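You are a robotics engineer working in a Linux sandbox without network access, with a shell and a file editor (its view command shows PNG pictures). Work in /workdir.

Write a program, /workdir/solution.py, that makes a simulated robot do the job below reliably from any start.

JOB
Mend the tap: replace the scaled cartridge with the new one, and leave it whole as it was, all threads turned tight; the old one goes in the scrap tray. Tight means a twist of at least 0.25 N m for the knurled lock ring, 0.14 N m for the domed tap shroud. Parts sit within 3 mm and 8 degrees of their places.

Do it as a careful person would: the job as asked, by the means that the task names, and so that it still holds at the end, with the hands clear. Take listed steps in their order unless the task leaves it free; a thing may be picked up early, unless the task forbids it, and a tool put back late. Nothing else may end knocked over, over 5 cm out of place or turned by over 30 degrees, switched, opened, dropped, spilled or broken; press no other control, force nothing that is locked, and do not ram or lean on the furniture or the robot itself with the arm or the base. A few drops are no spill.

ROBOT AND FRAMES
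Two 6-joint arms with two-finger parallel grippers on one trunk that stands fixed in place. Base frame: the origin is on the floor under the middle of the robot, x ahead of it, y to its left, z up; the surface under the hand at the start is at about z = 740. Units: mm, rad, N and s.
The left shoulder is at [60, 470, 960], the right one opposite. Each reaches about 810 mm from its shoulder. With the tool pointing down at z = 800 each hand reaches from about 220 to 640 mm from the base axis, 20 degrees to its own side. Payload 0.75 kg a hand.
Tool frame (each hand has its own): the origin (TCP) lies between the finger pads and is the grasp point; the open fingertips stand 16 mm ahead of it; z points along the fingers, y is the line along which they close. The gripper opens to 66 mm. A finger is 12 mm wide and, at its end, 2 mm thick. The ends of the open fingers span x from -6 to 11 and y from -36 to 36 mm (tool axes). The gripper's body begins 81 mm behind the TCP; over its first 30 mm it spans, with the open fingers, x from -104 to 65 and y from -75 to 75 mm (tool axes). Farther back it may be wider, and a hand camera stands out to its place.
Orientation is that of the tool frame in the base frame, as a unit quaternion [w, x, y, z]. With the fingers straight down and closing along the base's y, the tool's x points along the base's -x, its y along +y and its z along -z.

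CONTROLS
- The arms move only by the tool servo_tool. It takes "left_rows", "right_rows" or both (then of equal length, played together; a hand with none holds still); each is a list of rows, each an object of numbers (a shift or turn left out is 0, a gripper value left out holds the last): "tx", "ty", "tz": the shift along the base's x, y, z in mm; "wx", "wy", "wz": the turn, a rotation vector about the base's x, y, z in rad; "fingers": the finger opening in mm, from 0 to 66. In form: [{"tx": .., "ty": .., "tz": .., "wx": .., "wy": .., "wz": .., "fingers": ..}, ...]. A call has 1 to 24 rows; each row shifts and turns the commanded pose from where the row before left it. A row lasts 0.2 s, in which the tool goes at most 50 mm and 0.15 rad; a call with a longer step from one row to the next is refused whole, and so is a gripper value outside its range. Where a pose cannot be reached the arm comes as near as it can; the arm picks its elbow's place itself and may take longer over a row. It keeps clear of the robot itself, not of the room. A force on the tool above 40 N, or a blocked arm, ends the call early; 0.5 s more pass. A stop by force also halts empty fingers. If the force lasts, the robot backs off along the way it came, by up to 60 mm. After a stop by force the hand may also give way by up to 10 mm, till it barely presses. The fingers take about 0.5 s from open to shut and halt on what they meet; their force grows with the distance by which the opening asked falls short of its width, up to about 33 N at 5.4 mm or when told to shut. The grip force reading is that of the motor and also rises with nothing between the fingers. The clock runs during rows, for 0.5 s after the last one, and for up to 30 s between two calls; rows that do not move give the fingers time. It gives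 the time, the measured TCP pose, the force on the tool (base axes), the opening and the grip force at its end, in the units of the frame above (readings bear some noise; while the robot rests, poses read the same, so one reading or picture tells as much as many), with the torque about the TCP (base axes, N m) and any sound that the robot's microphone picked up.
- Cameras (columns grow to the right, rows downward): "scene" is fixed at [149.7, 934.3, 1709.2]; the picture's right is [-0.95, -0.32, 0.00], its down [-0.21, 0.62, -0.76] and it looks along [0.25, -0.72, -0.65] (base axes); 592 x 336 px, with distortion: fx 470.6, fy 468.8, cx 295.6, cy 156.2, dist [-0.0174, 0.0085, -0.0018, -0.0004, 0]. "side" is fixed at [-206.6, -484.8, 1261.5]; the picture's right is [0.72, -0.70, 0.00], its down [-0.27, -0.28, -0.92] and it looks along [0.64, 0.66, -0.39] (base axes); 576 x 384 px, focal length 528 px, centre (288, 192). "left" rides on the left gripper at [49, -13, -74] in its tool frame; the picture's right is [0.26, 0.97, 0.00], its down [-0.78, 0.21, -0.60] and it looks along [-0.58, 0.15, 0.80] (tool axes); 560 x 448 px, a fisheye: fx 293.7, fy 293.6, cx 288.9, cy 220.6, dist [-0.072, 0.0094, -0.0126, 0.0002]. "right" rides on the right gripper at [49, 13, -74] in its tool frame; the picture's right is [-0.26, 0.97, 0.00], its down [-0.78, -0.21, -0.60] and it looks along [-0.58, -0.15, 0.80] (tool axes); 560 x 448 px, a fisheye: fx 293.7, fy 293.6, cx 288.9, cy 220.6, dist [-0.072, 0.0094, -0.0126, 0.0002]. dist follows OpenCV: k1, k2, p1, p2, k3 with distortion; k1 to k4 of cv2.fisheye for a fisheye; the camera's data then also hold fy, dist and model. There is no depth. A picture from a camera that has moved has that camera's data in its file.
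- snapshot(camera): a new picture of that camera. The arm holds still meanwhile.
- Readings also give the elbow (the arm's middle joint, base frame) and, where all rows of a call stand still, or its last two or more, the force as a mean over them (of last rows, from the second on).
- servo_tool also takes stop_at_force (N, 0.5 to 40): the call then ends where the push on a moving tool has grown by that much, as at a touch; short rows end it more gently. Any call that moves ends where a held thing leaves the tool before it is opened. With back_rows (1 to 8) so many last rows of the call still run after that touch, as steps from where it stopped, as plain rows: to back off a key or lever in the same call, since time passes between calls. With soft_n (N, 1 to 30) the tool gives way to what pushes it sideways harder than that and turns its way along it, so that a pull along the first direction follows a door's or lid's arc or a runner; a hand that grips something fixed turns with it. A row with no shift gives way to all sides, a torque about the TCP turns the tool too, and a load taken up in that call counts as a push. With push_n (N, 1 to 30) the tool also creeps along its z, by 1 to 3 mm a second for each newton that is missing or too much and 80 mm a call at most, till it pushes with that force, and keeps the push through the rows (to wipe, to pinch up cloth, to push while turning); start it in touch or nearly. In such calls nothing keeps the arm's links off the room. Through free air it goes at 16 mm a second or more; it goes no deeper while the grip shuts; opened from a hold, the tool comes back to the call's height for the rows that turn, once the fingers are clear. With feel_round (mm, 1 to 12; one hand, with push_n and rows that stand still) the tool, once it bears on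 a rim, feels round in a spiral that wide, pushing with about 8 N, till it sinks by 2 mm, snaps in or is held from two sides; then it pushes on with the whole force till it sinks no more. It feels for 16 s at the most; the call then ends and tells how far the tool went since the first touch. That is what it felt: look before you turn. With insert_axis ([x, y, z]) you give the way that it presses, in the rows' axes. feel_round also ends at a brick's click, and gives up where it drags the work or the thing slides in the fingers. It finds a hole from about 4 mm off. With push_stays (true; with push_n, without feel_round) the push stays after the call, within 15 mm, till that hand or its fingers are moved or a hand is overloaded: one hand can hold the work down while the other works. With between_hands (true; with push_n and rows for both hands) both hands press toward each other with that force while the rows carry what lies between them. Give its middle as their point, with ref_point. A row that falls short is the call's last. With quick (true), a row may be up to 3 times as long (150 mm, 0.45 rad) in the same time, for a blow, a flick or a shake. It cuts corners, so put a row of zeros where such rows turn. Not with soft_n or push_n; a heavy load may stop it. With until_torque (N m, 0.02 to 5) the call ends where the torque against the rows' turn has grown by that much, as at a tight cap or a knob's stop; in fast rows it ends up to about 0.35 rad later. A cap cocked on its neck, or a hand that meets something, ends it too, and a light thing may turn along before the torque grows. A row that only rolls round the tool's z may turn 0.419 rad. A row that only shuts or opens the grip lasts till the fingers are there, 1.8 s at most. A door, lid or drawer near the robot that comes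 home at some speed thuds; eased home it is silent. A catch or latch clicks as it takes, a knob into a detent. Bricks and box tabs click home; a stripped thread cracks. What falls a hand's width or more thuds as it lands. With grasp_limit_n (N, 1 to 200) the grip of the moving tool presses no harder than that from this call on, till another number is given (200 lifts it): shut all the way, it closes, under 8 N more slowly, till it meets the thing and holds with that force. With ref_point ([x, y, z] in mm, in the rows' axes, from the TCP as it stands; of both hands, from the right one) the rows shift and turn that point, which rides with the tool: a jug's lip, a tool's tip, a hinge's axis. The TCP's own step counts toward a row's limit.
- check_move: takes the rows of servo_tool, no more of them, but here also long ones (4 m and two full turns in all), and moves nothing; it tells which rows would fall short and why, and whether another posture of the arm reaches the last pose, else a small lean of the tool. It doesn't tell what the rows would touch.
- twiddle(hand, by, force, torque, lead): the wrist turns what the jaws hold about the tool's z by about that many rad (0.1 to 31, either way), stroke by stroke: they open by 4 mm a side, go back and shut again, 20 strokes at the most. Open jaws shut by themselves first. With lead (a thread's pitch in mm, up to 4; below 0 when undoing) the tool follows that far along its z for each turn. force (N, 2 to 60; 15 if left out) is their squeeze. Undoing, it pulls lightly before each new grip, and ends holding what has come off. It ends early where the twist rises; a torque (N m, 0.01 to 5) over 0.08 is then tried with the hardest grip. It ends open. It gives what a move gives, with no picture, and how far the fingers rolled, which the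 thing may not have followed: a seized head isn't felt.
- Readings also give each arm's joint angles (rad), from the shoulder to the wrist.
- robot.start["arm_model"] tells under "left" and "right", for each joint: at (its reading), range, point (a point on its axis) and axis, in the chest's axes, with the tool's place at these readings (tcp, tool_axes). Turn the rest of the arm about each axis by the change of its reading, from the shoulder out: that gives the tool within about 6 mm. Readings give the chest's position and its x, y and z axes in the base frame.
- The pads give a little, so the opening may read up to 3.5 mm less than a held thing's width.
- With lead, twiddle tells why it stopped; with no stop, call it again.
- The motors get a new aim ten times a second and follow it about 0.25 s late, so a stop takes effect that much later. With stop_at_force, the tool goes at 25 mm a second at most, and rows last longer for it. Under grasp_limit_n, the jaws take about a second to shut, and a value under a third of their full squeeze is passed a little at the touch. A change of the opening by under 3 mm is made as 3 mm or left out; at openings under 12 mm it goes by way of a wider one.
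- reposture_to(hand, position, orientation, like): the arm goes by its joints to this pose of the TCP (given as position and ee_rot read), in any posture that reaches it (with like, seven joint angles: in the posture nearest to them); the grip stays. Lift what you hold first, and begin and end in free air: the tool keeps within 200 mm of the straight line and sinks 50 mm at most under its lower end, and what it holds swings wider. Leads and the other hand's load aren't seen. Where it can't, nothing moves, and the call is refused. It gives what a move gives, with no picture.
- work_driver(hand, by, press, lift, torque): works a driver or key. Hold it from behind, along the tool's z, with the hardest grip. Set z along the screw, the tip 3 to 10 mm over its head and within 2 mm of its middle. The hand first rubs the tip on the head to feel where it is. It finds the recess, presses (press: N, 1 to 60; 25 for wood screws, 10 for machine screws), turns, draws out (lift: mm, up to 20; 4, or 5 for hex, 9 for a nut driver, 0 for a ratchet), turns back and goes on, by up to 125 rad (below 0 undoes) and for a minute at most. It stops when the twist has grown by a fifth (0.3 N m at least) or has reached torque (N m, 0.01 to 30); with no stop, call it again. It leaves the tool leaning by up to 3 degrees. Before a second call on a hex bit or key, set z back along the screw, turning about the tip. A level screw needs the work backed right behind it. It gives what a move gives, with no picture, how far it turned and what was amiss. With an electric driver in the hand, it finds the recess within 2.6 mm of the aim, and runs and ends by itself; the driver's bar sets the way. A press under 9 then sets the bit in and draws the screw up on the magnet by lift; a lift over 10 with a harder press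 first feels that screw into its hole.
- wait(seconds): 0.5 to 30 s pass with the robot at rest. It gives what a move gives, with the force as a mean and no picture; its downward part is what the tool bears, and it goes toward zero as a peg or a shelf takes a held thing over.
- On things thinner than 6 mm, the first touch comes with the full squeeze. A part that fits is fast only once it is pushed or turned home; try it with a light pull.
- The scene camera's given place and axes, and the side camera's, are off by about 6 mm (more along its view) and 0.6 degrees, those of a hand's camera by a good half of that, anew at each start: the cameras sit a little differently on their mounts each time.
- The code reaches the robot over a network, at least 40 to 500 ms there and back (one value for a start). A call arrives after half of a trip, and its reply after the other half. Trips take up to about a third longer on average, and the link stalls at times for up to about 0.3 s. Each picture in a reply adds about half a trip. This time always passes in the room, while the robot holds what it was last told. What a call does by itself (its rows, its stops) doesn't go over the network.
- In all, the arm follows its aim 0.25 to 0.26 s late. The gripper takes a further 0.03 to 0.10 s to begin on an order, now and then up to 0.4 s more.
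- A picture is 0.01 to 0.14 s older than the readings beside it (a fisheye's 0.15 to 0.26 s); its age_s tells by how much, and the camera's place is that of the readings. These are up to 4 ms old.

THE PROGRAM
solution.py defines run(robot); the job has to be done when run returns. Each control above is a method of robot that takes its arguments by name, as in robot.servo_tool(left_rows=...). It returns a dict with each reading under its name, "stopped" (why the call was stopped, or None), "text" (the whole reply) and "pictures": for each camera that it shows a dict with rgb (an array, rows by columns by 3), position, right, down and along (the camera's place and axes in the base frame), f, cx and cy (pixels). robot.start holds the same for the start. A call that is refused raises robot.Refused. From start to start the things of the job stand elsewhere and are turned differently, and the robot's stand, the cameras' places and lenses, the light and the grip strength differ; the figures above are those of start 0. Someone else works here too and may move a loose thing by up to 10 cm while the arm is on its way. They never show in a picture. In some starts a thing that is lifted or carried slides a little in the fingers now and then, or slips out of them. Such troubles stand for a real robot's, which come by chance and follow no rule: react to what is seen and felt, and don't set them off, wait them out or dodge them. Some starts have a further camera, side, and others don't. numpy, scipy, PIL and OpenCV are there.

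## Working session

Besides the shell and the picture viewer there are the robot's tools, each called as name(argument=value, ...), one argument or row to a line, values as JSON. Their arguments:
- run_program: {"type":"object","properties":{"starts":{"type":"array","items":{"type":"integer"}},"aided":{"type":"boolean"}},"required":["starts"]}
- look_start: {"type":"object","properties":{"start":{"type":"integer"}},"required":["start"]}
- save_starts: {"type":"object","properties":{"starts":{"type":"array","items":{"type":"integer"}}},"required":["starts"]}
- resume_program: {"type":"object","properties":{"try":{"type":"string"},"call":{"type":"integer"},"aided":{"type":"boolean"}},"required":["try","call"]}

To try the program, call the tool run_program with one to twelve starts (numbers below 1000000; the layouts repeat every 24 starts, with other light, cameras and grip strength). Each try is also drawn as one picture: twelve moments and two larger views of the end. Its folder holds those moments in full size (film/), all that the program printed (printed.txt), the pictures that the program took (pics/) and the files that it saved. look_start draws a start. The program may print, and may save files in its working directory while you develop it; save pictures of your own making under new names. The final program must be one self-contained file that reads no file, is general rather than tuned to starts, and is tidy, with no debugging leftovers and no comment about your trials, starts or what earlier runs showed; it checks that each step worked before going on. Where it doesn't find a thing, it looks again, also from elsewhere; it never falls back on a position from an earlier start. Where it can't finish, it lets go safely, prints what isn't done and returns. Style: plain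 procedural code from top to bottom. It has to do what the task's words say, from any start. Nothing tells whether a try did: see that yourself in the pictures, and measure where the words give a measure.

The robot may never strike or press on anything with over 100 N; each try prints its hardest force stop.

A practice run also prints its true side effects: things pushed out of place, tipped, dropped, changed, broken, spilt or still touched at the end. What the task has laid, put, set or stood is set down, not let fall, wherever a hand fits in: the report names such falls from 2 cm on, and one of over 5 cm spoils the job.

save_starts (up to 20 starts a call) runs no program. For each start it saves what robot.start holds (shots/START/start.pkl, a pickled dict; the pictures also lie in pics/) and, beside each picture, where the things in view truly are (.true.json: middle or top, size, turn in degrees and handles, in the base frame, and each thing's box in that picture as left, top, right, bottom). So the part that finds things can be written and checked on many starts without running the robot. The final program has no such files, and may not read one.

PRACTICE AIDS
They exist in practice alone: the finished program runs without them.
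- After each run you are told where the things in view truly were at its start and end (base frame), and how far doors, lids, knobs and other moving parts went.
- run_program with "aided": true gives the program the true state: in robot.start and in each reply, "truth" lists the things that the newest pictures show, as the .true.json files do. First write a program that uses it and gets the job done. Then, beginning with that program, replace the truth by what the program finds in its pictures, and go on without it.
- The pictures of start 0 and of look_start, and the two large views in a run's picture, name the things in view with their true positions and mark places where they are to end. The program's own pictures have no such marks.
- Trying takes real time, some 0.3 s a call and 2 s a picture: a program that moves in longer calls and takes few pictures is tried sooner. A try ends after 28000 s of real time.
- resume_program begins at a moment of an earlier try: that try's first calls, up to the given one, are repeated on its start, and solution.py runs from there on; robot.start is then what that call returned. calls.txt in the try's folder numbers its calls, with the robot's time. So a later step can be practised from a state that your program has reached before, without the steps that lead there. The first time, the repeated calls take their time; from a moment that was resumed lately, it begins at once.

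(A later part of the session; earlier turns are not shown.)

run_program(
  starts=[1,2,3,5,7,8,14,16,19,20,22,23],
  aided=true,
)

```text
start 1: the program ran to its end; ended at 394 s after 225 calls; force stops 0; side effects: none; picture: runs/023_start1/film.png
truly, at the start (base frame, mm): new cartridge middle [473.0, 24.0, 779.0], turned -79.0 degrees; domed tap shroud middle [470.0, 135.0, 864.0], turned -90.0 degrees; tap lever middle [434.0, 135.0, 902.0], turned -90.0 degrees; scrap tray top [467.0, -95.0, 744.0], turned -177.0 degrees; scrap tray middle [467.0, -95.0, 751.0], turned -177.0 degrees
truly, at the end (base frame, mm): new cartridge middle [473.0, 24.0, 779.0], turned -79.0 degrees; thrust washer middle [421.0, 263.0, 760.0], turned -119.0 degrees; hot limit ring middle [292.0, 219.0, 744.0], turned -136.0 degrees; knurled lock ring middle [451.0, 379.0, 754.0], turned 172.0 degrees; domed tap shroud middle [371.0, 301.0, 764.0], turned 154.0 degrees; tap lever middle [408.0, 552.0, 752.0], turned -77.0 degrees; scaled cartridge middle [469.0, 135.0, 865.0], turned -90.0 degrees; scrap tray top [467.0, -95.0, 744.0], turned -177.0 degrees; scrap tray middle [467.0, -95.0, 751.0], turned -177.0 degrees
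TROUBLE the part slipped out of the fingers

start 2: the program ran to its end; ended at 371 s after 235 calls; force stops 0; side effects: tap cartridge old is still touched; picture: runs/023_start2/film.png
truly, at the start (base frame, mm): new cartridge middle [477.0, -20.0, 779.0], turned 154.0 degrees; domed tap shroud middle [470.0, 135.0, 864.0], turned -90.0 degrees; tap lever middle [434.0, 135.0, 902.0], turned -90.0 degrees; scrap tray top [475.0, -140.0, 744.0], turned -90.0 degrees; scrap tray middle [475.0, -140.0, 751.0], turned -90.0 degrees; tap leaflet middle [710.0, 14.0, 873.0], turned -104.0 degrees
truly, at the end (base frame, mm): new cartridge middle [477.0, -20.0, 779.0], turned 154.0 degrees; thrust washer middle [470.0, 134.0, 865.0], turned -90.0 degrees; hot limit ring middle [427.0, 405.0, 744.0], turned -100.0 degrees; knurled lock ring middle [300.0, 223.0, 754.0], turned 137.0 degrees; domed tap shroud middle [375.0, 306.0, 764.0], turned 154.0 degrees; tap lever middle [411.0, 558.0, 752.0], turned -76.0 degrees; scaled cartridge middle [469.0, 135.0, 865.0], turned -90.0 degrees; scrap tray top [475.0, -140.0, 744.0], turned -90.0 degrees; tap leaflet middle [710.0, 14.0, 873.0], turned -104.0 degrees; scrap tray middle [475.0, -140.0, 751.0], turned -90.0 degrees
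TROUBLE the thrust washer has slipped

start 3: the program ran to its end; ended at 1241 s after 652 calls; force stops 0; side effects: none; picture: runs/023_start3/film.png
truly, at the start (base frame, mm): new cartridge middle [438.0, 13.0, 779.0], turned -158.0 degrees; domed tap shroud middle [470.0, 135.0, 864.0], turned -90.0 degrees; tap lever middle [434.0, 135.0, 902.0], turned -90.0 degrees; scrap tray top [475.0, -140.0, 744.0], turned -90.0 degrees; scrap tray middle [475.0, -140.0, 751.0], turned -90.0 degrees
truly, at the end (base frame, mm): new cartridge middle [469.0, 135.0, 865.0], turned -90.0 degrees; hot limit ring middle [470.0, 135.0, 876.0], turned -90.0 degrees; domed tap shroud middle [470.0, 135.0, 864.0], turned 10.0 degrees; tap lever middle [239.0, 45.0, 752.0], turned 3.0 degrees; scaled cartridge middle [480.0, -141.0, 783.0], turned -170.0 degrees; scrap tray top [475.0, -140.0, 744.0], turned -90.0 degrees; scrap tray middle [475.0, -140.0, 751.0], turned -90.0 degrees
   CMP!! scaled cartridge hand d(tool) [-2.7 -4.4 -0.1] tilt 0 dyaw -1 [767.0, 845.0]
   locate!! scaled cartridge [ 6.1 -2. ] tilt 0 [744.0, 822.0]
   CMP!! thrust washer tap d(tool) [  3.   -0.1 -17. ] tilt 34 dyaw 1 [868.0, 896.0]
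   CMP!! thrust washer tap d(tool) [  3.   -0.1 -17. ] tilt 34 dyaw 1 [868.0, 896.0]
   CMP!! lever tap d(tool) [236.3 -49.8 145.5] tilt 180 dyaw 93 [740.0, 765.0]
   CMP!! lever tap d(tool) [232.4 -56.4 149.3] tilt 180 dyaw 93 [740.0, 765.0]

start 5: the program ran to its end; ended at 45 s after 26 calls; force stops 0; side effects: none; picture: runs/023_start5/film.png
truly, at the start (base frame, mm): new cartridge middle [398.0, 183.0, 779.0], turned 13.0 degrees; domed tap shroud middle [470.0, 135.0, 864.0], turned -90.0 degrees; tap lever middle [434.0, 135.0, 902.0], turned -90.0 degrees; scrap tray top [475.0, -140.0, 744.0], turned -90.0 degrees; scrap tray middle [475.0, -140.0, 751.0], turned -90.0 degrees
truly, at the end (base frame, mm): new cartridge middle [398.0, 183.0, 779.0], turned 13.0 degrees; domed tap shroud middle [470.0, 135.0, 864.0], turned -90.0 degrees; tap lever middle [434.0, 135.0, 902.0], turned -90.0 degrees; scrap tray top [475.0, -140.0, 744.0], turned -90.0 degrees; scrap tray middle [475.0, -140.0, 751.0], turned -90.0 degrees
TROUBLE the tap was not found

start 7: the program ran to its end; ended at 492 s after 300 calls; force stops 0; side effects: none; picture: runs/023_start7/film.png
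truly, at the start (base frame, mm): new cartridge middle [374.0, -59.0, 779.0], turned 123.0 degrees; domed tap shroud middle [470.0, 135.0, 864.0], turned -90.0 degrees; tap lever middle [434.0, 135.0, 902.0], turned -90.0 degrees; scrap tray top [504.0, -6.0, 744.0], turned 11.0 degrees; scrap tray middle [504.0, -6.0, 751.0], turned 11.0 degrees
truly, at the end (base frame, mm): new cartridge middle [374.0, -59.0, 779.0], turned 123.0 degrees; thrust washer middle [477.0, 389.0, 743.0], turned -115.0 degrees; hot limit ring middle [376.0, 419.0, 744.0], turned -100.0 degrees; knurled lock ring middle [313.0, 224.0, 754.0], turned 139.0 degrees; domed tap shroud middle [390.0, 309.0, 764.0], turned 158.0 degrees; tap lever middle [420.0, 563.0, 752.0], turned -76.0 degrees; scaled cartridge middle [356.0, 41.0, 779.0], turned -154.0 degrees; scrap tray top [504.0, -6.0, 744.0], turned 11.0 degrees; scrap tray middle [504.0, -6.0, 751.0], turned 11.0 degrees; tap leaflet middle [758.0, -86.0, 873.0], turned -88.0 degrees
TROUBLE the fingers did not close on the scaled cartridge

start 8: the program ran to its end; ended at 445 s after 285 calls; force stops 1, the hardest at 40 N; side effects: none; picture: runs/023_start8/film.png
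truly, at the start (base frame, mm): new cartridge middle [367.0, 128.0, 779.0], turned -164.0 degrees; domed tap shroud middle [470.0, 135.0, 864.0], turned -90.0 degrees; tap lever middle [434.0, 135.0, 902.0], turned -90.0 degrees; scrap tray top [426.0, -50.0, 744.0], turned -122.0 degrees; scrap tray middle [426.0, -50.0, 751.0], turned -122.0 degrees
truly, at the end (base frame, mm): new cartridge middle [367.0, 128.0, 779.0], turned -164.0 degrees; thrust washer middle [310.0, 223.0, 743.0], turned -135.0 degrees; hot limit ring middle [324.0, 395.0, 744.0], turned -106.0 degrees; knurled lock ring middle [434.0, 407.0, 754.0], turned 172.0 degrees; domed tap shroud middle [388.0, 305.0, 764.0], turned 155.0 degrees; tap lever middle [418.0, 558.0, 752.0], turned -75.0 degrees; scaled cartridge middle [335.0, 24.0, 779.0], turned -150.0 degrees; scrap tray top [426.0, -50.0, 744.0], turned -122.0 degrees; scrap tray middle [426.0, -50.0, 751.0], turned -122.0 degrees; tap leaflet middle [676.0, -66.0, 873.0], turned -99.0 degrees
   CMP!! scaled cartridge hand d(tool) [-1.5  0.5  1.1] tilt 5 dyaw -0 [918.0, 999.0]
   CMP!! scaled cartridge hand d(tool) [-1.2 -0.1  0.8] tilt 5 dyaw -0 [760.0, 842.0]
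TROUBLE the right arm was stopped on its way

start 14: the program ran to its end; ended at 53 s after 26 calls; force stops 0; side effects: none; picture: runs/023_start14/film.png
truly, at the start (base frame, mm): new cartridge middle [448.0, 38.0, 779.0], turned -10.0 degrees; domed tap shroud middle [520.0, 135.0, 864.0], turned -90.0 degrees; tap lever middle [484.0, 135.0, 902.0], turned -90.0 degrees; scrap tray top [525.0, -140.0, 744.0], turned -90.0 degrees; scrap tray middle [525.0, -140.0, 751.0], turned -90.0 degrees
truly, at the end (base frame, mm): new cartridge middle [448.0, 38.0, 779.0], turned -10.0 degrees; domed tap shroud middle [520.0, 135.0, 864.0], turned -90.0 degrees; tap lever middle [484.0, 135.0, 902.0], turned -90.0 degrees; scrap tray top [525.0, -140.0, 744.0], turned -90.0 degrees; scrap tray middle [525.0, -140.0, 751.0], turned -90.0 degrees
TROUBLE the tap was not found

start 16: the program ran to its end; ended at 1300 s after 640 calls; force stops 0; side effects: none; picture: runs/023_start16/film.png
truly, at the start (base frame, mm): new cartridge middle [412.0, 273.0, 779.0], turned -67.0 degrees; domed tap shroud middle [470.0, 135.0, 864.0], turned -90.0 degrees; tap lever middle [434.0, 135.0, 902.0], turned -90.0 degrees; scrap tray top [475.0, -140.0, 744.0], turned -90.0 degrees; scrap tray middle [475.0, -140.0, 751.0], turned -90.0 degrees
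truly, at the end (base frame, mm): new cartridge middle [469.0, 135.0, 865.0], turned -90.0 degrees; domed tap shroud middle [470.0, 135.0, 864.0], turned 17.0 degrees; tap lever middle [434.0, 134.0, 902.0], turned -89.0 degrees; scaled cartridge middle [473.0, -139.0, 783.0], turned -169.0 degrees; scrap tray top [475.0, -140.0, 744.0], turned -90.0 degrees; scrap tray middle [475.0, -140.0, 751.0], turned -90.0 degrees
   CMP!! scaled cartridge hand d(tool) [-1.4 -0.6 -0. ] tilt 5 dyaw 0 [913.0, 994.0]
   CMP!! scaled cartridge hand d(tool) [-1.1 -0.9  0.1] tilt 5 dyaw -1 [764.0, 845.0]

start 19: the program ran to its end; ended at 1185 s after 661 calls; force stops 0; side effects: none; picture: runs/023_start19/film.png
truly, at the start (base frame, mm): new cartridge middle [593.0, -58.0, 779.0], turned 33.0 degrees; domed tap shroud middle [470.0, 135.0, 864.0], turned -90.0 degrees; tap lever middle [434.0, 135.0, 902.0], turned -90.0 degrees; scrap tray top [475.0, -140.0, 744.0], turned -90.0 degrees; scrap tray middle [475.0, -140.0, 751.0], turned -90.0 degrees
truly, at the end (base frame, mm): new cartridge middle [469.0, 135.0, 865.0], turned -91.0 degrees; domed tap shroud middle [470.0, 135.0, 864.0], turned 16.0 degrees; tap lever middle [434.0, 135.0, 902.0], turned -89.0 degrees; scaled cartridge middle [474.0, -139.0, 783.0], turned -168.0 degrees; scrap tray top [475.0, -140.0, 744.0], turned -90.0 degrees; scrap tray middle [475.0, -140.0, 751.0], turned -90.0 degrees

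start 20: the program ran to its end; ended at 1174 s after 634 calls; force stops 0; side effects: none; picture: runs/023_start20/film.png
truly, at the start (base frame, mm): new cartridge middle [317.0, 177.0, 779.0], turned 2.0 degrees; domed tap shroud middle [470.0, 135.0, 864.0], turned -90.0 degrees; tap lever middle [434.0, 135.0, 902.0], turned -90.0 degrees; scrap tray top [475.0, -140.0, 744.0], turned -90.0 degrees; scrap tray middle [475.0, -140.0, 751.0], turned -90.0 degrees; tap leaflet middle [675.0, 57.0, 873.0], turned -90.0 degrees
truly, at the end (base frame, mm): new cartridge middle [468.0, 135.0, 865.0], turned -91.0 degrees; domed tap shroud middle [470.0, 135.0, 864.0], turned 20.0 degrees; tap lever middle [434.0, 135.0, 902.0], turned -90.0 degrees; scaled cartridge middle [475.0, -137.0, 783.0], turned -168.0 degrees; scrap tray top [475.0, -140.0, 744.0], turned -90.0 degrees; scrap tray middle [475.0, -140.0, 751.0], turned -90.0 degrees

start 22: the program ran to its end; ended at 240 s after 127 calls; force stops 0; side effects: none; picture: runs/023_start22/film.png
truly, at the start (base frame, mm): new cartridge middle [366.0, 121.0, 779.0], turned 140.0 degrees; domed tap shroud middle [520.0, 135.0, 864.0], turned -90.0 degrees; tap lever middle [484.0, 135.0, 902.0], turned -90.0 degrees; scrap tray top [529.0, -31.0, 744.0], turned -70.0 degrees; scrap tray middle [529.0, -31.0, 751.0], turned -70.0 degrees
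truly, at the end (base frame, mm): new cartridge middle [366.0, 121.0, 779.0], turned 140.0 degrees; hot limit ring middle [520.0, 135.0, 876.0], turned -90.0 degrees; knurled lock ring middle [520.0, 135.0, 858.0], turned -90.0 degrees; domed tap shroud middle [323.0, 373.0, 763.0], turned -148.0 degrees; tap lever middle [419.0, 559.0, 752.0], turned -76.0 degrees; scaled cartridge middle [518.0, 135.0, 865.0], turned -90.0 degrees; scrap tray top [529.0, -31.0, 744.0], turned -70.0 degrees; scrap tray middle [529.0, -31.0, 751.0], turned -70.0 degrees
TROUBLE the part slipped out of the fingers

start 23: the program ran to its end; ended at 562 s after 314 calls; force stops 0; side effects: tap cartridge old is still touched; picture: runs/023_start23/film.png
truly, at the start (base frame, mm): new cartridge middle [453.0, 169.0, 779.0], turned 123.0 degrees; domed tap shroud middle [470.0, 85.0, 864.0], turned -90.0 degrees; tap lever middle [434.0, 85.0, 902.0], turned -90.0 degrees; scrap tray top [526.0, -96.0, 744.0], turned -7.0 degrees; scrap tray middle [526.0, -96.0, 751.0], turned -7.0 degrees
truly, at the end (base frame, mm): new cartridge middle [453.0, 169.0, 779.0], turned 123.0 degrees; thrust washer middle [473.0, 384.0, 743.0], turned -103.0 degrees; hot limit ring middle [340.0, 202.0, 744.0], turned -134.0 degrees; domed tap shroud middle [387.0, 304.0, 764.0], turned 154.0 degrees; tap lever middle [422.0, 555.0, 752.0], turned -76.0 degrees; scaled cartridge middle [362.0, 7.0, 779.0], turned -148.0 degrees; scrap tray top [526.0, -96.0, 744.0], turned -7.0 degrees; scrap tray middle [526.0, -96.0, 751.0], turned -7.0 degrees; tap leaflet middle [768.0, -103.0, 873.0], turned -84.0 degrees
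   CMP!! thrust washer hand d(tool) [-2.3  0.3  3.5] tilt 2 dyaw -1 [757.0, 765.0]
   CMP!! scaled cartridge hand d(tool) [-0.9 -0.8 28.4] tilt 0 dyaw -1 [740.0, 818.0]
TROUBLE the scaled cartridge has slipped
```

```bash
cd /workdir; for s in 1 2 22 23 7 8; do echo "=== $s"; head -3 runs/023_start$s/full.txt | cut -c1-400; tail -19 runs/023_start$s/full.txt | cut -c1-200 | grep -v "^   T"; done; for s in 5 14; do cat runs/023_start$s/full.txt | cut -c1-200| head -4; done
```

```text
=== 1
(np.float64(0.9170686456400742), 2695)
(np.float64(0.8302133217239878), 2297)
[477.45 136.18] -0.001322249392627353 {'left': array([  0.51,  -1.28,  -0.11, -11.92, -34.69,   1.17,  -0.72,   1.03,  -1.2 ,   0.21,  -3.5 ,  -0.02,   0.  ,  -0.  ,  -0.08,  -2.  ,   2.07,  -0.  ]), 'right': array([-0.43, -6.96,  0.11, 16.31, 46.26, 34.49,  1.2 ,  1.08,  2.13, -2.83, -2.88, -2.47, -0.  , -0.  , -0.55,  2.72,  7.21, -0.  ])}
down 1 lock ring -0.0 #194 p [457.9 380.4 764.3] tilt [-0.3  0. ] yaw -12.6 F [-4.0, -0.2, 11.5] M [0.01, 0.19, 0.1] w 46.2 31.7 lag [ -6  17   9   3 -13  -8] 
   locate lock ring [ 0.6 -0.1] tilt 0 [740.0, 767.0]
CK s4 198
lift 12 #217 p [481.  135.9 890.6] tilt [ 0.3 -0.6] yaw 0.3 F [0.1, -0.4, -5.0] M [-0.15, -0.05, -0.11] w 37.3 12.5 lag [  9 -12 -17  -7  18   4] 
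lift 24 #218 p [480.9 135.9 903.8] tilt [ 0.4 -0.3] yaw -0.1 F [1.0, -0.1, -5.9] M [-0.18, -0.02, 0.06] w 37.3 12.8 lag [  7 -12 -12  -1  11  -4] 
lift 36 #219 p [480.4 135.6 917.2] tilt [ 0.3 -0.5] yaw 0.1 F [-1.2, 0.8, -4.6] M [0.01, -0.15, -0.06] w 37.3 13.7 lag [  7 -10 -11  -2   9   4] 
   CMP thrust washer hand d(tool) [-0.4 -0.5 -0.6] tilt 0 dyaw 0 [921.0, 927.0]
TROUBLE the part slipped out of the fingers
x #222 p [396.5 318.4 938.3] tilt [ 0.5 -1. ] yaw -7.5 F [1.0, -1.2, 0.9] M [0.11, 0.05, 0.04] w 9.2 0.2 lag [0 0 0 0 0 0] heard: thud | stopped in row 8 (left hand): the held thing left the tool; the
=== 2
(np.float64(0.9758144126357354), 3039)
(np.float64(0.9427023945267959), 1754)
[470.91 129.62] -0.010995651607736655 {'left': array([  2.06,  -1.25,  -8.89,  22.92, -11.07,  41.93,   6.2 ,  -0.42,  -4.94,  -0.61,   1.23,  -3.18,   0.  ,  -0.  ,   1.31,  -0.33,   9.29,  -0.01]), 'right': array([-35.68,  -2.17, -14.  ,  86.23, -14.52,   6.09,   0.4 ,  -1.34,   5.28,   8.56,  -2.63,   0.56, -13.49,  -5.81,  -0.94,   0.36,   5.82,  -0.09])}
   CMP lock ring hand d(tool) [0.5 0.4 1.1] tilt 1 dyaw 96 [918.0, 946.0]
   CMP lock ring hand d(tool) [0.6 0.4 2.3] tilt 0 dyaw 95 [759.0, 787.0]
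down 1 lock ring 2.1 #216 p [301.7 219.4 766.1] tilt [ 0.5 -0.3] yaw -45.6 F [-8.4, 7.2, 11.6] M [-0.08, -0.18, 0.07] w 45.9 31.0 lag [ -2  23  -7  -1  -8 -10] 
down 3 lock ring 2.1 #217 p [301.7 219.6 766.1] tilt [ 0.6 -0.4] yaw -45.6 F [2.0, 0.0, 17.8] M [0.2, 0.28, 0.32] w 45.9 31.2 lag [ 10  30   8  -6 -10  -8] 
   locate lock ring [ 0.2 -0.3] tilt 0 [740.0, 767.0]
CK s4 221
lift 12 #232 p [473.7 129.3 893.3] tilt [ 0.3 -0.1] yaw -0.6 F [-0.2, -0.8, -5.8] M [0.03, -0.07, 0.0] w 33.6 0.1 lag [ -6 -12  -6   4   2  -7] 
TROUBLE the thrust washer has slipped
x #232 p [473.7 129.3 893.3] tilt [ 0.3 -0.1] yaw -0.6 F [-0.2, -0.8, -5.8] M [0.03, -0.07, 0.0] w 33.6 0.1 lag [ -6 -12  -6   4   2  -7] 
=== 22
(np.float64(0.8403975993998499), 2666)
(np.float64(0.9765018389865141), 2447)
[513.53 128.9 ] -0.01315662192183142 {'left': array([  1.74,  -0.19,  -0.05,  28.76,  13.68, -26.67,  -0.85,   0.74,   0.85,  -0.72,  -0.79,  -1.08,  -0.  ,  -0.  ,   0.27,  -1.63,   1.2 ,  -0.  ]), 'right': array([-0.59,  0.99, -2.47, 15.69, 21.89, 38.38, -4.96,  3.98,  3.03, -0.34, -6.74,  1.2 , -0.  , -0.  , -0.08, -0.93, -0.31, -0.  ])}
test 4.4 #82 p [512.9 129.2 876. ] tilt [-0.6  0.4] yaw 99.6 F [-20.4, 14.4, -22.7] M [-0.24, -0.24, 0.08] w 51.4 30.8 lag [ -7 -23 -33   3  26  -1] 
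stroke 1 rise 1.9 #92 p [513.5 129.  874.3] tilt [-0.2  0.4] yaw 100.2 F [2.1, -1.8, -9.3] M [0.13, 0.12, -0.12] w 51.4 32.6 lag [ -2 -16 -24   8  19  -1] 
stroke 2 rise 2.0 #108 p [513.7 128.6 876.2] tilt [0.7 0.1] yaw 100.3 F [-16.6, 13.2, -14.9] M [-0.16, -0.27, -0.14] w 51.4 32.2 lag [ -3 -11 -34   8  27  -2] 
stroke 3 rise 8.7 #117 p [514.2 129.4 883.7] tilt [0.1 0.4] yaw 100.5 F [-6.2, 4.0, -5.2] M [-0.01, -0.06, -0.12] w 51.4 30.5 lag [ -2 -16  -2   4  -4   2] 
test 12.6 #118 p [513.8 129.2 887.6] tilt [0.4 0.7] yaw 100.7 F [0.9, 1.1, -7.1] M [-0.11, -0.05, -0.08] w 51.4 30.3 lag [  4 -17 -17   7  12   1] 
lift 24 #119 p [514.1 129.3 894.9] tilt [0.1 0.4] yaw 100.6 F [5.3, -5.1, -4.5] M [0.04, -0.1, 0.13] w 51.4 30.2 lag [ -7 -20 -12   8   7  -6] 
lift 36 #120 p [514.1 129.1 906.9] tilt [0.3 0.2] yaw 100.6 F [-1.2, -1.2, -6.3] M [-0.01, -0.1, 0.07] w 51.4 30.4 lag [ -7 -15 -20   8  15  -5] 
lift 48 #121 p [514.6 129.5 918.7] tilt [0.3 0.4] yaw 100.7 F [-14.7, 9.9, -3.6] M [-0.06, -0.06, -0.02] w 51.4 30.8 lag [ -7  12 -15  10  11  -4] 
   CMP shroud hand d(tool) [0.3 0.8 3.1] tilt 0 dyaw 98 [914.0, 961.0]
TROUBLE the part slipped out of the fingers
x #124 p [467.6 187.6 949.3] tilt [0.4 0.1] yaw 56.7 F [-3.5, 3.4, -1.6] M [-0.09, -0.06, -0.01] w 0.0 22.7 lag [0 0 0 0 0 0] stopped in row 7 (left hand): the held thing left the tool; the commanded 
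=== 23
(np.float64(0.9829919531821507), 2734)
(np.float64(0.9797031863814928), 2291)
[461.28  79.53] -0.014544186399292995 {'left': array([  0.2 ,   8.01,  -8.57,  23.98,  38.69, -55.61,  -3.47,  -1.4 ,   4.34,  -5.21,  -8.83,  -0.11,   0.  ,  -0.  ,   0.68,  -4.38,  -1.26,  -0.  ]), 'right': array([ -0.32,  10.7 ,   0.58,  -9.92, -42.68,  -1.27,   6.31,   0.65,  -3.76,   2.43,   1.42,   0.94,  -0.  ,   0.  ,   1.11,  -1.89, -10.03,  -0.  ])}
   locate thrust washer [ 2.4 -0.6] tilt 0 [740.0, 746.0]
CK s5 289
lift 12 #303 p [462.7  80.2 892.9] tilt [-0.3  0.4] yaw -1.0 F [-6.3, 4.4, -9.3] M [-0.02, -0.19, 0.13] w 22.6 32.9 lag [ -6 -20   0   4 -11  -3] 
lift 24 #304 p [463.2  79.7 903.6] tilt [-0.2  0.3] yaw -0.9 F [2.1, -1.9, -5.6] M [-0.01, -0.06, -0.12] w 22.6 33.4 lag [ -6 -21  -1   4  -5   6] 
lift 36 #305 p [463.2  79.9 916.7] tilt [-0.2  0.3] yaw -0.9 F [-0.1, -0.8, -5.4] M [-0.03, -0.08, -0.07] w 22.6 33.2 lag [ -6 -20   0   4  -8   5] 
   CMP scaled cartridge hand d(tool) [ 0.7 -0.1 -0.2] tilt 1 dyaw -0 [919.0, 998.0]
   CMP!! scaled cartridge hand d(tool) [-0.9 -0.8 28.4] tilt 0 dyaw -1 [740.0, 818.0]
TROUBLE the scaled cartridge has slipped
x #311 p [353.    1.7 822.8] tilt [0.8 0. ] yaw -58.1 F [0.5, -2.2, 5.3] M [0.07, 0.1, 0.04] w 9.0 33.0 lag [-1 15  9  2 -2 -7] 
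=== 7
(np.float64(0.9049133969600566), 2829)
(np.float64(0.9727272727272728), 2530)
[458.08 123.86] -0.02024312257613803 {'left': array([-0.39, -3.58, -3.16, 62.02, 32.05, 61.82, -4.23, -1.16, 11.54, -0.77, -5.42,  0.98,  0.  , -0.  , -0.47, -5.08,  6.17,  0.  ]), 'right': array([ -0.22,   0.89,  -6.73, -81.74,  28.34,  44.94,  -0.33,   0.7 ,  -1.9 ,   1.39,  -1.34,   0.03,  -0.  ,   0.  ,  -1.34,  -4.63,   1.83,  -0.  ])}
   CMP scaled cartridge hand d(tool) [-0.5 -0.1  0.3] tilt 0 dyaw 0 [765.0, 843.0]
down 1 scaled cartridge 0.8 #274 p [352.8   7.1 795.8] tilt [ 0.1 -1.1] yaw -58.0 F [-4.2, 7.4, 1.6] M [0.08, 0.11, -0.06] w 22.7 32.4 lag [ 9 18 -8 -8  6 15] 
down 3 scaled cartridge 0.2 #275 p [352.6   6.8 795.2] tilt [ 0.5 -1. ] yaw -58.0 F [5.1, -6.6, 6.1] M [-0.01, 0.12, -0.01] w 22.7 33.0 lag [ 6 22  6 -1 13  8] 
   locate scaled cartridge [ 0.4 -0.7] tilt 0 [740.0, 818.0]
CK s6 279
ferry scaled cartridge right 0.20000000000000007 0.4 0.35
   locate scaled cartridge [0. 0.] tilt 0 [740.0, 818.0]
TROUBLE the fingers did not close on the scaled cartridge
x #297 p [ 333.5  401.3 1044.3] tilt [ 0.8 -0.1] yaw -14.4 F [1.9, 0.0, 0.5] M [-0.05, 0.0, 0.0] w 44.6 0.0 lag [ -4 -11  -2   1   1  -1] 
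=== 8
(np.float64(0.9331024425811155), 2743)
(np.float64(0.959389400921659), 1736)
[461.38 126.57] -0.017912777345652522 {'left': array([ -0.13,  -6.58,   1.28,  46.93,  13.58, -17.36,   2.76,  -0.15,  -0.57,  -3.05,   0.06,   0.04,   0.  ,   0.  ,  -0.38,  -3.66,   5.02,   0.  ]), 'right': array([  0.38,  -4.1 ,  -7.07, -75.94,  27.65,  26.38,   3.03,   2.18,  -5.2 ,  -3.98,  -6.53,  -1.52,   0.  ,   0.  ,  -1.19,  -5.62,   6.19,   0.  ])}
   CMP!! scaled cartridge hand d(tool) [-1.2 -0.1  0.8] tilt 5 dyaw -0 [760.0, 842.0]
down 1 scaled cartridge 1.4 #267 p [322.6  18.  796.3] tilt [-0.5 -0.6] yaw -59.8 F [0.3, -0.4, 6.7] M [0.27, 0.13, 0.07] w 22.8 33.1 lag [ 7 20  7 -1 -1 -6] 
down 3 scaled cartridge 1.4 #268 p [324.   15.8 796.4] tilt [-0.2 -0.8] yaw -59.9 F [-6.1, 11.2, 6.3] M [0.01, 0.01, 0.09] w 22.8 33.2 lag [ 6 19  1 -1 -5 -6] 
   locate scaled cartridge [-0.5 -4.4] tilt 0 [740.0, 818.0]
CK s6 272
ferry scaled cartridge right 2.220446049250313e-15 2.220446049250313e-15 0.0
   locate scaled cartridge [0. 0.] tilt 0 [740.0, 818.0]
TROUBLE the right arm was stopped on its way
x #282 p [ 331.3  400.9 1041.7] tilt [0.5 0.1] yaw -14.4 F [1.8, 2.3, -0.3] M [0.01, 0.15, -0.06] w 44.4 0.0 lag [ -4 -13  -4   2   3  -4] stops so far: 1, the hardest at 40 N | stopped in row 2 (righ
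(np.float64(0.9856468023255814), 2752)
TROUBLE the tap was not found
x #23 p [400.1 440.  873.6] tilt [  3.9 -12.9] yaw -73.9 F [-7.1, -1.8, 0.8] M [0.03, 0.02, 0.11] w 66.0 0.0 lag [-5  6 -9  2  2 -5] 
   T new cartridge [398.0, 183.0, 779.0] [35.0, 38.0, 78.0] yaw 13.0 tilt 0 [740.0, 818.0]
(np.float64(0.8648280558392918), 2937)
TROUBLE the tap was not found
x #23 p [400.1 437.5 874.9] tilt [  3.8 -13. ] yaw -74.2 F [-7.2, -2.1, 0.4] M [0.09, -0.07, 0.05] w 66.0 0.0 lag [-5  7 -9  2  2 -5] 
   T new cartridge [448.0, 38.0, 779.0] [35.0, 38.0, 78.0] yaw -10.0 tilt 0 [740.0, 818.0]
```

```bash
cd /workdir; grep -n -A12 "CK s8\|CK s12" runs/023_start3/full.txt | cut -c1-200; grep -h "CMP" runs/023_start*/full.txt | grep hand | awk '{print $0}' | cut -c1-110 | sort | head -150
```

```text
83:CK s8 359
84-   locate thrust washer [0. 0.] tilt 0 [740.0, 746.0]
85-   CMP thrust washer hand d(tool) [ 3.  -0.5  0.4] tilt 0 dyaw -1 [918.0, 924.0]
86-   CMP thrust washer hand d(tool) [ 2.5 -0.1 -0.1] tilt 0 dyaw -0 [888.0, 894.0]
87-entered -5.1 #388 p [486.5 141.8 896.4] tilt [ 0.2 -0.3] yaw 1.0 F [6.1, -4.3, 14.5] M [0.16, 0.08, 0.08] w 37.2 12.9 lag [ 4 26  6  3 -1 -9] 
88-pushed 3: -2.4 #389 p [487.2 142.1 877.1] tilt [ 0.1 -0.5] yaw 1.1 F [6.1, -4.8, 10.0] M [0.13, 0.1, 0.02] w 34.0 16.3 lag [-4 21  0  1 11 -8] 
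89-pushed 9: -2.4 #390 p [487.3 142.1 877.1] tilt [ 0.2 -0.5] yaw 1.1 F [5.6, -2.1, 15.1] M [0.18, 0.3, 0.03] w 34.0 15.0 lag [ 7 28  8  2 -3 -8] 
90-   CMP!! thrust washer tap d(tool) [  3.   -0.1 -17. ] tilt 34 dyaw 1 [868.0, 896.0]
91-   CMP!! thrust washer tap d(tool) [  3.   -0.1 -17. ] tilt 34 dyaw 1 [868.0, 896.0]
92-CK s9 395
93-   locate lock ring [0. 0.] tilt 0 [740.0, 767.0]
94-   CMP lock ring hand d(tool) [ 2.  -0.5 -0.4] tilt 1 dyaw 96 [918.0, 945.0]
95-   CMP lock ring hand d(tool) [ 2.6 -0.2 -0.5] tilt 1 dyaw 96 [871.0, 900.0]
--
130:CK s12 596
131-   locate lever [0. 0.] tilt 0 [740.0, 765.0]
132-   CMP lever hand d(tool) [ 3.8 -0.5 -0.6] tilt 0 dyaw -0 [918.0, 944.0]
133-   CMP lever hand d(tool) [ 3.4 -0.4 -0.5] tilt 0 dyaw -0 [908.0, 933.0]
134-entered -0.4 #621 p [486.1 140.7 924.5] tilt [ 0.3 -0.7] yaw 0.8 F [4.6, -3.1, 14.6] M [0.19, 0.13, 0.11] w 38.0 32.6 lag [  6  28  18  -8 -13   7] 
135-pushed 3: 14.6 #622 p [486.4 140.4 924.5] tilt [ 1.3 -1.3] yaw 0.7 F [2.1, 0.0, 20.9] M [0.22, 0.14, -0.07] w 38.0 32.8 lag [ 6 48  9 -6 -5  9] 
136-pushed 9: 14.5 #623 p [486.8 139.8 924.3] tilt [ 1.5 -1.5] yaw 0.8 F [-5.3, 4.2, 21.6] M [0.31, 0.09, -0.04] w 38.0 33.5 lag [  4  54  18  -7 -14   7] 
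137-   CMP!! lever tap d(tool) [236.3 -49.8 145.5] tilt 180 dyaw 93 [740.0, 765.0]
138-press 0 #639 p [489.  141.3 927.8] tilt [0.1 0.3] yaw 0.3 F [3.0, -1.6, 3.3] M [-0.01, 0.11, 0.02] w 0.4 0.2 lag [ 4  7 16  4 -3 -4] 
139-press 6 #640 p [488.9 142.1 923.7] tilt [0.1 0.2] yaw 0.7 F [14.5, -12.1, 1.6] M [0.01, 0.1, -0.1] w 0.4 0.1 lag [ -5 -18  13   6  -4   1] 
140-press 12 #641 p [489.1 142.1 920.7] tilt [0.3 0.1] yaw 0.7 F [10.8, -8.2, 1.4] M [-0.03, 0.11, 0.07] w 0.4 0.1 lag [ -4 -11  15   7  -6  -9] 
141-press 18 #642 p [489.3 142.  919.7] tilt [ 0.8 -0.2] yaw 0.8 F [4.6, -4.6, 15.6] M [0.2, 0.16, 0.03] w 0.4 0.0 lag [ -2  28  12   7  -4 -10] 
142-press 24 #643 p [489.4 141.9 919.7] tilt [ 1.  -0.4] yaw 0.5 F [-4.5, 2.9, 15.4] M [0.16, 0.1, 0.1] w 0.4 0.6 lag [ -2  35  20   8 -14  -7] 
   CMP hot limit ring hand d(tool) [ 0.1 -0.4 -0.3] tilt 1 dyaw 0 [916.0, 925.0]
   CMP hot limit ring hand d(tool) [ 0.2 -0.1 -1.3] tilt 1 dyaw 0 [763.0, 772.0]
   CMP hot limit ring hand d(tool) [ 0.2 -0.5 -0.1] tilt 1 dyaw -0 [923.0, 932.0]
   CMP hot limit ring hand d(tool) [ 0.2 -0.5 -0.3] tilt 0 dyaw 0 [887.0, 896.0]
   CMP hot limit ring hand d(tool) [ 0.4 -0.3  0. ] tilt 0 dyaw -0 [921.0, 931.0]
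   CMP hot limit ring hand d(tool) [ 0.8  0.4 -0.1] tilt 1 dyaw -0 [762.0, 772.0]
   CMP hot limit ring hand d(tool) [ 1.7 -0.3 -0.1] tilt 0 dyaw -1 [887.0, 896.0]
   CMP hot limit ring hand d(tool) [ 2.  -1.   0.5] tilt 1 dyaw 0 [888.0, 897.0]
   CMP hot limit ring hand d(tool) [ 2.1 -0.6  0.1] tilt 0 dyaw -0 [915.0, 925.0]
   CMP hot limit ring hand d(tool) [ 2.7 -0.4  0.1] tilt 1 dyaw 0 [917.0, 926.0]
   CMP hot limit ring hand d(tool) [-0.   0.1 -1.2] tilt 0 dyaw 0 [889.0, 898.0]
   CMP hot limit ring hand d(tool) [-0.  -0.6  1.3] tilt 1 dyaw -0 [760.0, 769.0]
   CMP hot limit ring hand d(tool) [-0.1  0.5  0. ] tilt 1 dyaw -0 [922.0, 932.0]
   CMP hot limit ring hand d(tool) [-0.1 -0.8  0.1] tilt 0 dyaw 0 [922.0, 931.0]
   CMP hot limit ring hand d(tool) [-0.2 -0.   0.5] tilt 0 dyaw 0 [921.0, 930.0]
   CMP hot limit ring hand d(tool) [-0.3  0.3 -1.2] tilt 0 dyaw 0 [919.0, 929.0]
   CMP hot limit ring hand d(tool) [-0.5 -0.2 -0.2] tilt 0 dyaw 0 [925.0, 935.0]
   CMP hot limit ring hand d(tool) [-0.5 -0.5 -0.9] tilt 0 dyaw 0 [918.0, 928.0]
   CMP hot limit ring hand d(tool) [-0.5 -0.7 -0.3] tilt 0 dyaw 0 [919.0, 928.0]
   CMP hot limit ring hand d(tool) [-0.7  0.2  0.3] tilt 0 dyaw -0 [761.0, 771.0]
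   CMP hot limit ring hand d(tool) [-1.1  0.8  0.5] tilt 1 dyaw -1 [762.0, 771.0]
   CMP hot limit ring hand d(tool) [-1.3 -0.7  0.2] tilt 0 dyaw 0 [916.0, 925.0]
   CMP hot limit ring hand d(tool) [-1.4  0.6 -0.2] tilt 1 dyaw 0 [763.0, 772.0]
   CMP hot limit ring hand d(tool) [-1.4 -0.2  1.1] tilt 1 dyaw 0 [763.0, 772.0]
   CMP hot limit ring hand d(tool) [-1.8  0.2  0.5] tilt 1 dyaw -0 [763.0, 772.0]
   CMP hot limit ring hand d(tool) [0.2 0.  0.2] tilt 1 dyaw -0 [764.0, 774.0]
   CMP lever hand d(tool) [ 0.   0.3 -0.1] tilt 0 dyaw 0 [766.0, 791.0]
   CMP lever hand d(tool) [ 0.1 -0.1 -0.2] tilt 0 dyaw 0 [921.0, 947.0]
   CMP lever hand d(tool) [ 0.1 -1.3  0.6] tilt 0 dyaw 0 [764.0, 789.0]
   CMP lever hand d(tool) [ 0.3  0.1 -1.1] tilt 1 dyaw -0 [918.0, 944.0]
   CMP lever hand d(tool) [ 0.3 -0.   0.2] tilt 0 dyaw -0 [922.0, 947.0]
   CMP lever hand d(tool) [ 0.4  0.5 -0.1] tilt 0 dyaw 0 [923.0, 948.0]
   CMP lever hand d(tool) [ 0.5 -0.  -0.3] tilt 0 dyaw 0 [919.0, 945.0]
   CMP lever hand d(tool) [ 0.5 -0.7 -0.4] tilt 0 dyaw 0 [919.0, 945.0]
   CMP lever hand d(tool) [ 0.7 -0.6  0.1] tilt 0 dyaw 0 [915.0, 941.0]
   CMP lever hand d(tool) [ 1.1 -0.   0.4] tilt 1 dyaw 1 [908.0, 935.0]
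   CMP lever hand d(tool) [ 1.3  0.3 -1.1] tilt 0 dyaw -0 [909.0, 934.0]
   CMP lever hand d(tool) [ 2.2 -0.3  0.1] tilt 0 dyaw -0 [918.0, 944.0]
   CMP lever hand d(tool) [ 2.4 -0.5 -0.3] tilt 0 dyaw -1 [908.0, 934.0]
   CMP lever hand d(tool) [ 3.4 -0.4 -0.5] tilt 0 dyaw -0 [908.0, 933.0]
   CMP lever hand d(tool) [ 3.8 -0.5 -0.6] tilt 0 dyaw -0 [918.0, 944.0]
   CMP lever hand d(tool) [-0.1 -0.3 -0.9] tilt 1 dyaw 0 [917.0, 943.0]
   CMP lever hand d(tool) [-0.2 -0.8 -0.8] tilt 0 dyaw 0 [916.0, 942.0]
   CMP lever hand d(tool) [-0.4  0.4 -0.1] tilt 0 dyaw 0 [919.0, 944.0]
   CMP lever hand d(tool) [-0.4 -0.4  0. ] tilt 0 dyaw 0 [922.0, 948.0]
   CMP lever hand d(tool) [-0.7 -0.5  2.3] tilt 3 dyaw 0 [760.0, 791.0]
   CMP lever hand d(tool) [-0.9 -0.7  0.3] tilt 0 dyaw -0 [766.0, 791.0]
   CMP lever hand d(tool) [-1.   0.1  0.6] tilt 0 dyaw 0 [764.0, 789.0]
   CMP lever hand d(tool) [-1.2  0.9  2.5] tilt 3 dyaw 0 [759.0, 790.0]
   CMP lever hand d(tool) [-2.  -0.4 -1.1] tilt 0 dyaw 0 [766.0, 792.0]
   CMP lever hand d(tool) [-2.  -1.4 -0.3] tilt 0 dyaw -0 [765.0, 791.0]
   CMP lever hand d(tool) [-2.4 -0.4 -0.2] tilt 0 dyaw 0 [767.0, 793.0]
   CMP lever hand d(tool) [-2.7 -1.5 -0.8] tilt 0 dyaw -0 [765.0, 790.0]
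   CMP lever hand d(tool) [0.  0.5 0.1] tilt 0 dyaw 0 [921.0, 946.0]
   CMP lock ring hand d(tool) [ 0.3 -0.5  0.1] tilt 0 dyaw 9 [871.0, 899.0]
   CMP lock ring hand d(tool) [ 0.6 -0.8 -2. ] tilt 0 dyaw 99 [874.0, 901.0]
   CMP lock ring hand d(tool) [ 1.  -0.1 -1.9] tilt 0 dyaw 99 [918.0, 946.0]
   CMP lock ring hand d(tool) [ 1.  -0.6  1. ] tilt 2 dyaw 95 [760.0, 789.0]
   CMP lock ring hand d(tool) [ 1.3 -0.3 -0.1] tilt 1 dyaw 10 [916.0, 945.0]
   CMP lock ring hand d(tool) [ 1.9 -0.1  1.4] tilt 1 dyaw 94 [917.0, 945.0]
   CMP lock ring hand d(tool) [ 2.  -0.5 -0.4] tilt 1 dyaw 96 [918.0, 945.0]
   CMP lock ring hand d(tool) [ 2.6 -0.2 -0.5] tilt 1 dyaw 96 [871.0, 900.0]
   CMP lock ring hand d(tool) [-0.1 -0.2  0.5] tilt 0 dyaw 8 [918.0, 945.0]
   CMP lock ring hand d(tool) [-0.2  0.  -0.1] tilt 1 dyaw 9 [766.0, 794.0]
   CMP lock ring hand d(tool) [-0.2  1.1  1.2] tilt 1 dyaw 1 [761.0, 789.0]
   CMP lock ring hand d(tool) [-0.5  0.   0.7] tilt 1 dyaw 98 [915.0, 944.0]
   CMP lock ring hand d(tool) [-0.5 -0.2  0.8] tilt 0 dyaw 98 [762.0, 790.0]
   CMP lock ring hand d(tool) [-0.7  0.1  0.7] tilt 1 dyaw 98 [761.0, 789.0]
   CMP lock ring hand d(tool) [-0.7  0.2  0.5] tilt 0 dyaw 99 [922.0, 950.0]
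   CMP lock ring hand d(tool) [-0.7 -0.   0.3] tilt 0 dyaw 93 [917.0, 945.0]
   CMP lock ring hand d(tool) [-0.8 -0.5  1.3] tilt 1 dyaw 100 [760.0, 788.0]
   CMP lock ring hand d(tool) [-1.3  0.3 -0.1] tilt 0 dyaw 93 [872.0, 900.0]
   CMP lock ring hand d(tool) [0.1 0.1 1.3] tilt 0 dyaw 94 [918.0, 946.0]
   CMP lock ring hand d(tool) [0.3 0.1 0.5] tilt 1 dyaw 99 [917.0, 945.0]
   CMP lock ring hand d(tool) [0.5 0.4 1.1] tilt 1 dyaw 96 [918.0, 946.0]
   CMP lock ring hand d(tool) [0.6 0.4 2.3] tilt 0 dyaw 95 [759.0, 787.0]
   CMP lock ring hand d(tool) [0.9 0.2 0.8] tilt 1 dyaw 95 [761.0, 789.0]
   CMP lock ring hand d(tool) [1.2 0.4 1.6] tilt 1 dyaw 96 [918.0, 946.0]
   CMP lock ring hand d(tool) [1.4 0.2 1.5] tilt 0 dyaw 1 [917.0, 945.0]
   CMP lock ring hand d(tool) [1.8 0.9 2.6] tilt 2 dyaw 96 [760.0, 789.0]
   CMP new cartridge hand d(tool) [ 0.2 -0.3 -1.3] tilt 1 dyaw 0 [861.0, 940.0]
   CMP new cartridge hand d(tool) [ 0.4  0.1 -0.4] tilt 0 dyaw 0 [916.0, 995.0]
   CMP new cartridge hand d(tool) [ 0.4  0.3 -0.5] tilt 1 dyaw 0 [764.0, 842.0]
   CMP new cartridge hand d(tool) [ 0.5 -1.1 -0.3] tilt 0 dyaw -1 [915.0, 993.0]
   CMP new cartridge hand d(tool) [ 0.6  0.  -0.3] tilt 0 dyaw -0 [860.0, 939.0]
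   CMP new cartridge hand d(tool) [ 0.6 -0.4 -0.3] tilt 0 dyaw -1 [859.0, 938.0]
   CMP new cartridge hand d(tool) [ 0.8 -0.3 -1.2] tilt 0 dyaw 1 [916.0, 994.0]
   CMP new cartridge hand d(tool) [-0.4 -0.1 -0.5] tilt 1 dyaw 0 [861.0, 939.0]
   CMP new cartridge hand d(tool) [-0.6 -1.   1.1] tilt 0 dyaw -0 [763.0, 841.0]
   CMP new cartridge hand d(tool) [0.1 0.2 0. ] tilt 1 dyaw -0 [916.0, 994.0]
   CMP scaled cartridge hand d(tool) [ 0.2  0.2 -0.1] tilt 0 dyaw -1 [767.0, 846.0]
   CMP scaled cartridge hand d(tool) [ 0.3 -0.   0.2] tilt 1 dyaw -0 [755.0, 833.0]
   CMP scaled cartridge hand d(tool) [ 0.4  0.9 -0.1] tilt 1 dyaw 0 [919.0, 998.0]
   CMP scaled cartridge hand d(tool) [ 0.5  0.7 -0.4] tilt 0 dyaw -1 [769.0, 847.0]
   CMP scaled cartridge hand d(tool) [ 0.7 -0.1 -0.2] tilt 1 dyaw -0 [919.0, 998.0]
   CMP scaled cartridge hand d(tool) [-0.2 -0.5 -0.2] tilt 0 dyaw -0 [924.0, 1002.0]
   CMP scaled cartridge hand d(tool) [-0.3  1.3  0.4] tilt 0 dyaw -0 [766.0, 844.0]
   CMP scaled cartridge hand d(tool) [-0.3 -0.4 -0. ] tilt 1 dyaw -1 [764.0, 843.0]
   CMP scaled cartridge hand d(tool) [-0.4 -0.4  0.1] tilt 1 dyaw -0 [916.0, 995.0]
   CMP scaled cartridge hand d(tool) [-0.5 -0.1  0.3] tilt 0 dyaw 0 [765.0, 843.0]
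   CMP scaled cartridge hand d(tool) [0.2 0.9 0.1] tilt 1 dyaw 0 [764.0, 842.0]
   CMP scaled cartridge hand d(tool) [0.7 0.5 0.2] tilt 1 dyaw -0 [919.0, 998.0]
   CMP shroud hand d(tool) [ 0.5 -0.   1.7] tilt 0 dyaw 95 [762.0, 810.0]
   CMP shroud hand d(tool) [ 0.6 -0.2  1.7] tilt 0 dyaw 94 [761.0, 808.0]
   CMP shroud hand d(tool) [ 0.8 -0.6  0.4] tilt 0 dyaw 100 [877.0, 924.0]
   CMP shroud hand d(tool) [ 1.3 -0.1  2.2] tilt 0 dyaw 91 [913.0, 961.0]
   CMP shroud hand d(tool) [ 1.3 -0.4  1.1] tilt 0 dyaw 95 [914.0, 961.0]
   CMP shroud hand d(tool) [ 1.5 -0.7  0.3] tilt 0 dyaw 100 [914.0, 962.0]
   CMP shroud hand d(tool) [-0.  -0.4 -1.7] tilt 1 dyaw 99 [918.0, 965.0]
   CMP shroud hand d(tool) [-0.1  1.2  1.8] tilt 1 dyaw 91 [759.0, 807.0]
   CMP shroud hand d(tool) [-0.2  0.5  1.5] tilt 1 dyaw 95 [761.0, 809.0]
   CMP shroud hand d(tool) [-0.2 -0.   0.3] tilt 1 dyaw 95 [876.0, 924.0]
   CMP shroud hand d(tool) [-0.3  0.3  0.2] tilt 0 dyaw 95 [915.0, 962.0]
   CMP shroud hand d(tool) [-0.5  0.1 -0.3] tilt 2 dyaw 100 [760.0, 809.0]
   CMP shroud hand d(tool) [-0.7  0.3  1.2] tilt 1 dyaw 99 [760.0, 808.0]
   CMP shroud hand d(tool) [-0.7 -0.1  0.3] tilt 0 dyaw 99 [920.0, 968.0]
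   CMP shroud hand d(tool) [-0.7 -0.7 -0. ] tilt 0 dyaw 95 [877.0, 924.0]
   CMP shroud hand d(tool) [-0.8 -0.6 -1.4] tilt 0 dyaw 100 [876.0, 924.0]
   CMP shroud hand d(tool) [-1.  -0.2 -0.6] tilt 0 dyaw 95 [918.0, 965.0]
   CMP shroud hand d(tool) [0.  0.4 2.3] tilt 2 dyaw 95 [759.0, 808.0]
   CMP shroud hand d(tool) [0.2 0.3 1.4] tilt 0 dyaw 98 [762.0, 810.0]
   CMP shroud hand d(tool) [0.3 0.8 3.1] tilt 0 dyaw 98 [914.0, 961.0]
   CMP shroud hand d(tool) [0.6 1.1 0.1] tilt 0 dyaw 100 [917.0, 965.0]
   CMP shroud hand d(tool) [0.8 0.5 1.4] tilt 0 dyaw 98 [918.0, 965.0]
   CMP shroud hand d(tool) [1.  0.3 2.4] tilt 1 dyaw 96 [915.0, 963.0]
   CMP shroud hand d(tool) [1.1 0.1 1.6] tilt 0 dyaw 95 [920.0, 968.0]
   CMP shroud hand d(tool) [1.1 0.5 2.1] tilt 1 dyaw 95 [919.0, 966.0]
   CMP shroud hand d(tool) [1.3 0.7 3.5] tilt 3 dyaw 96 [759.0, 808.0]
   CMP shroud hand d(tool) [1.6 0.4 2.3] tilt 1 dyaw 96 [920.0, 968.0]
   CMP thrust washer hand d(tool) [ 0.  -0.9 -0.2] tilt 0 dyaw 0 [923.0, 929.0]
   CMP thrust washer hand d(tool) [ 0.1 -0.3 -0.5] tilt 1 dyaw 1 [762.0, 769.0]
   CMP thrust washer hand d(tool) [ 0.3  0.  -0.4] tilt 0 dyaw 0 [888.0, 895.0]
   CMP thrust washer hand d(tool) [ 0.4 -0.3 -0.7] tilt 0 dyaw 0 [915.0, 922.0]
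   CMP thrust washer hand d(tool) [ 1.4 -0.9  0.2] tilt 1 dyaw 1 [915.0, 922.0]
   CMP thrust washer hand d(tool) [ 2.  -0.4 -0. ] tilt 0 dyaw 1 [888.0, 894.0]
   CMP thrust washer hand d(tool) [ 2.5 -0.1 -0.1] tilt 0 dyaw -0 [888.0, 894.0]
   CMP thrust washer hand d(tool) [ 3.  -0.5  0.4] tilt 0 dyaw -1 [918.0, 924.0]
   CMP thrust washer hand d(tool) [-0.2 -0.1 -0.5] tilt 0 dyaw 1 [916.0, 922.0]
   CMP thrust washer hand d(tool) [-0.2 -0.5 -0.2] tilt 0 dyaw 1 [888.0, 894.0]
   CMP thrust washer hand d(tool) [-0.2 -0.7  0.7] tilt 1 dyaw 1 [917.0, 924.0]
   CMP thrust washer hand d(tool) [-0.2 -0.8 -0.8] tilt 1 dyaw 0 [924.0, 931.0]
   CMP thrust washer hand d(tool) [-0.4 -0.1 -0.3] tilt 1 dyaw -0 [921.0, 927.0]
   CMP thrust washer hand d(tool) [-0.4 -0.5 -0.6] tilt 0 dyaw 0 [921.0, 927.0]
   CMP thrust washer hand d(tool) [-0.4 -0.5 -0.8] tilt 0 dyaw -0 [763.0, 769.0]
   CMP thrust washer hand d(tool) [-0.6 -0.5 -0.8] tilt 0 dyaw -0 [918.0, 925.0]
   CMP thrust washer hand d(tool) [-0.7 -0.2 -0.1] tilt 0 dyaw 1 [920.0, 926.0]
   CMP thrust washer hand d(tool) [-0.7 -0.3 -0.4] tilt 0 dyaw -2 [918.0, 925.0]
   CMP thrust washer hand d(tool) [-1.1 -0.9  1. ] tilt 1 dyaw -0 [763.0, 770.0]
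   CMP thrust washer hand d(tool) [-1.3 -0.5  0.3] tilt 0 dyaw -2 [761.0, 767.0]
   CMP thrust washer hand d(tool) [-1.9  0.1  0.3] tilt 0 dyaw -0 [761.0, 768.0]
```

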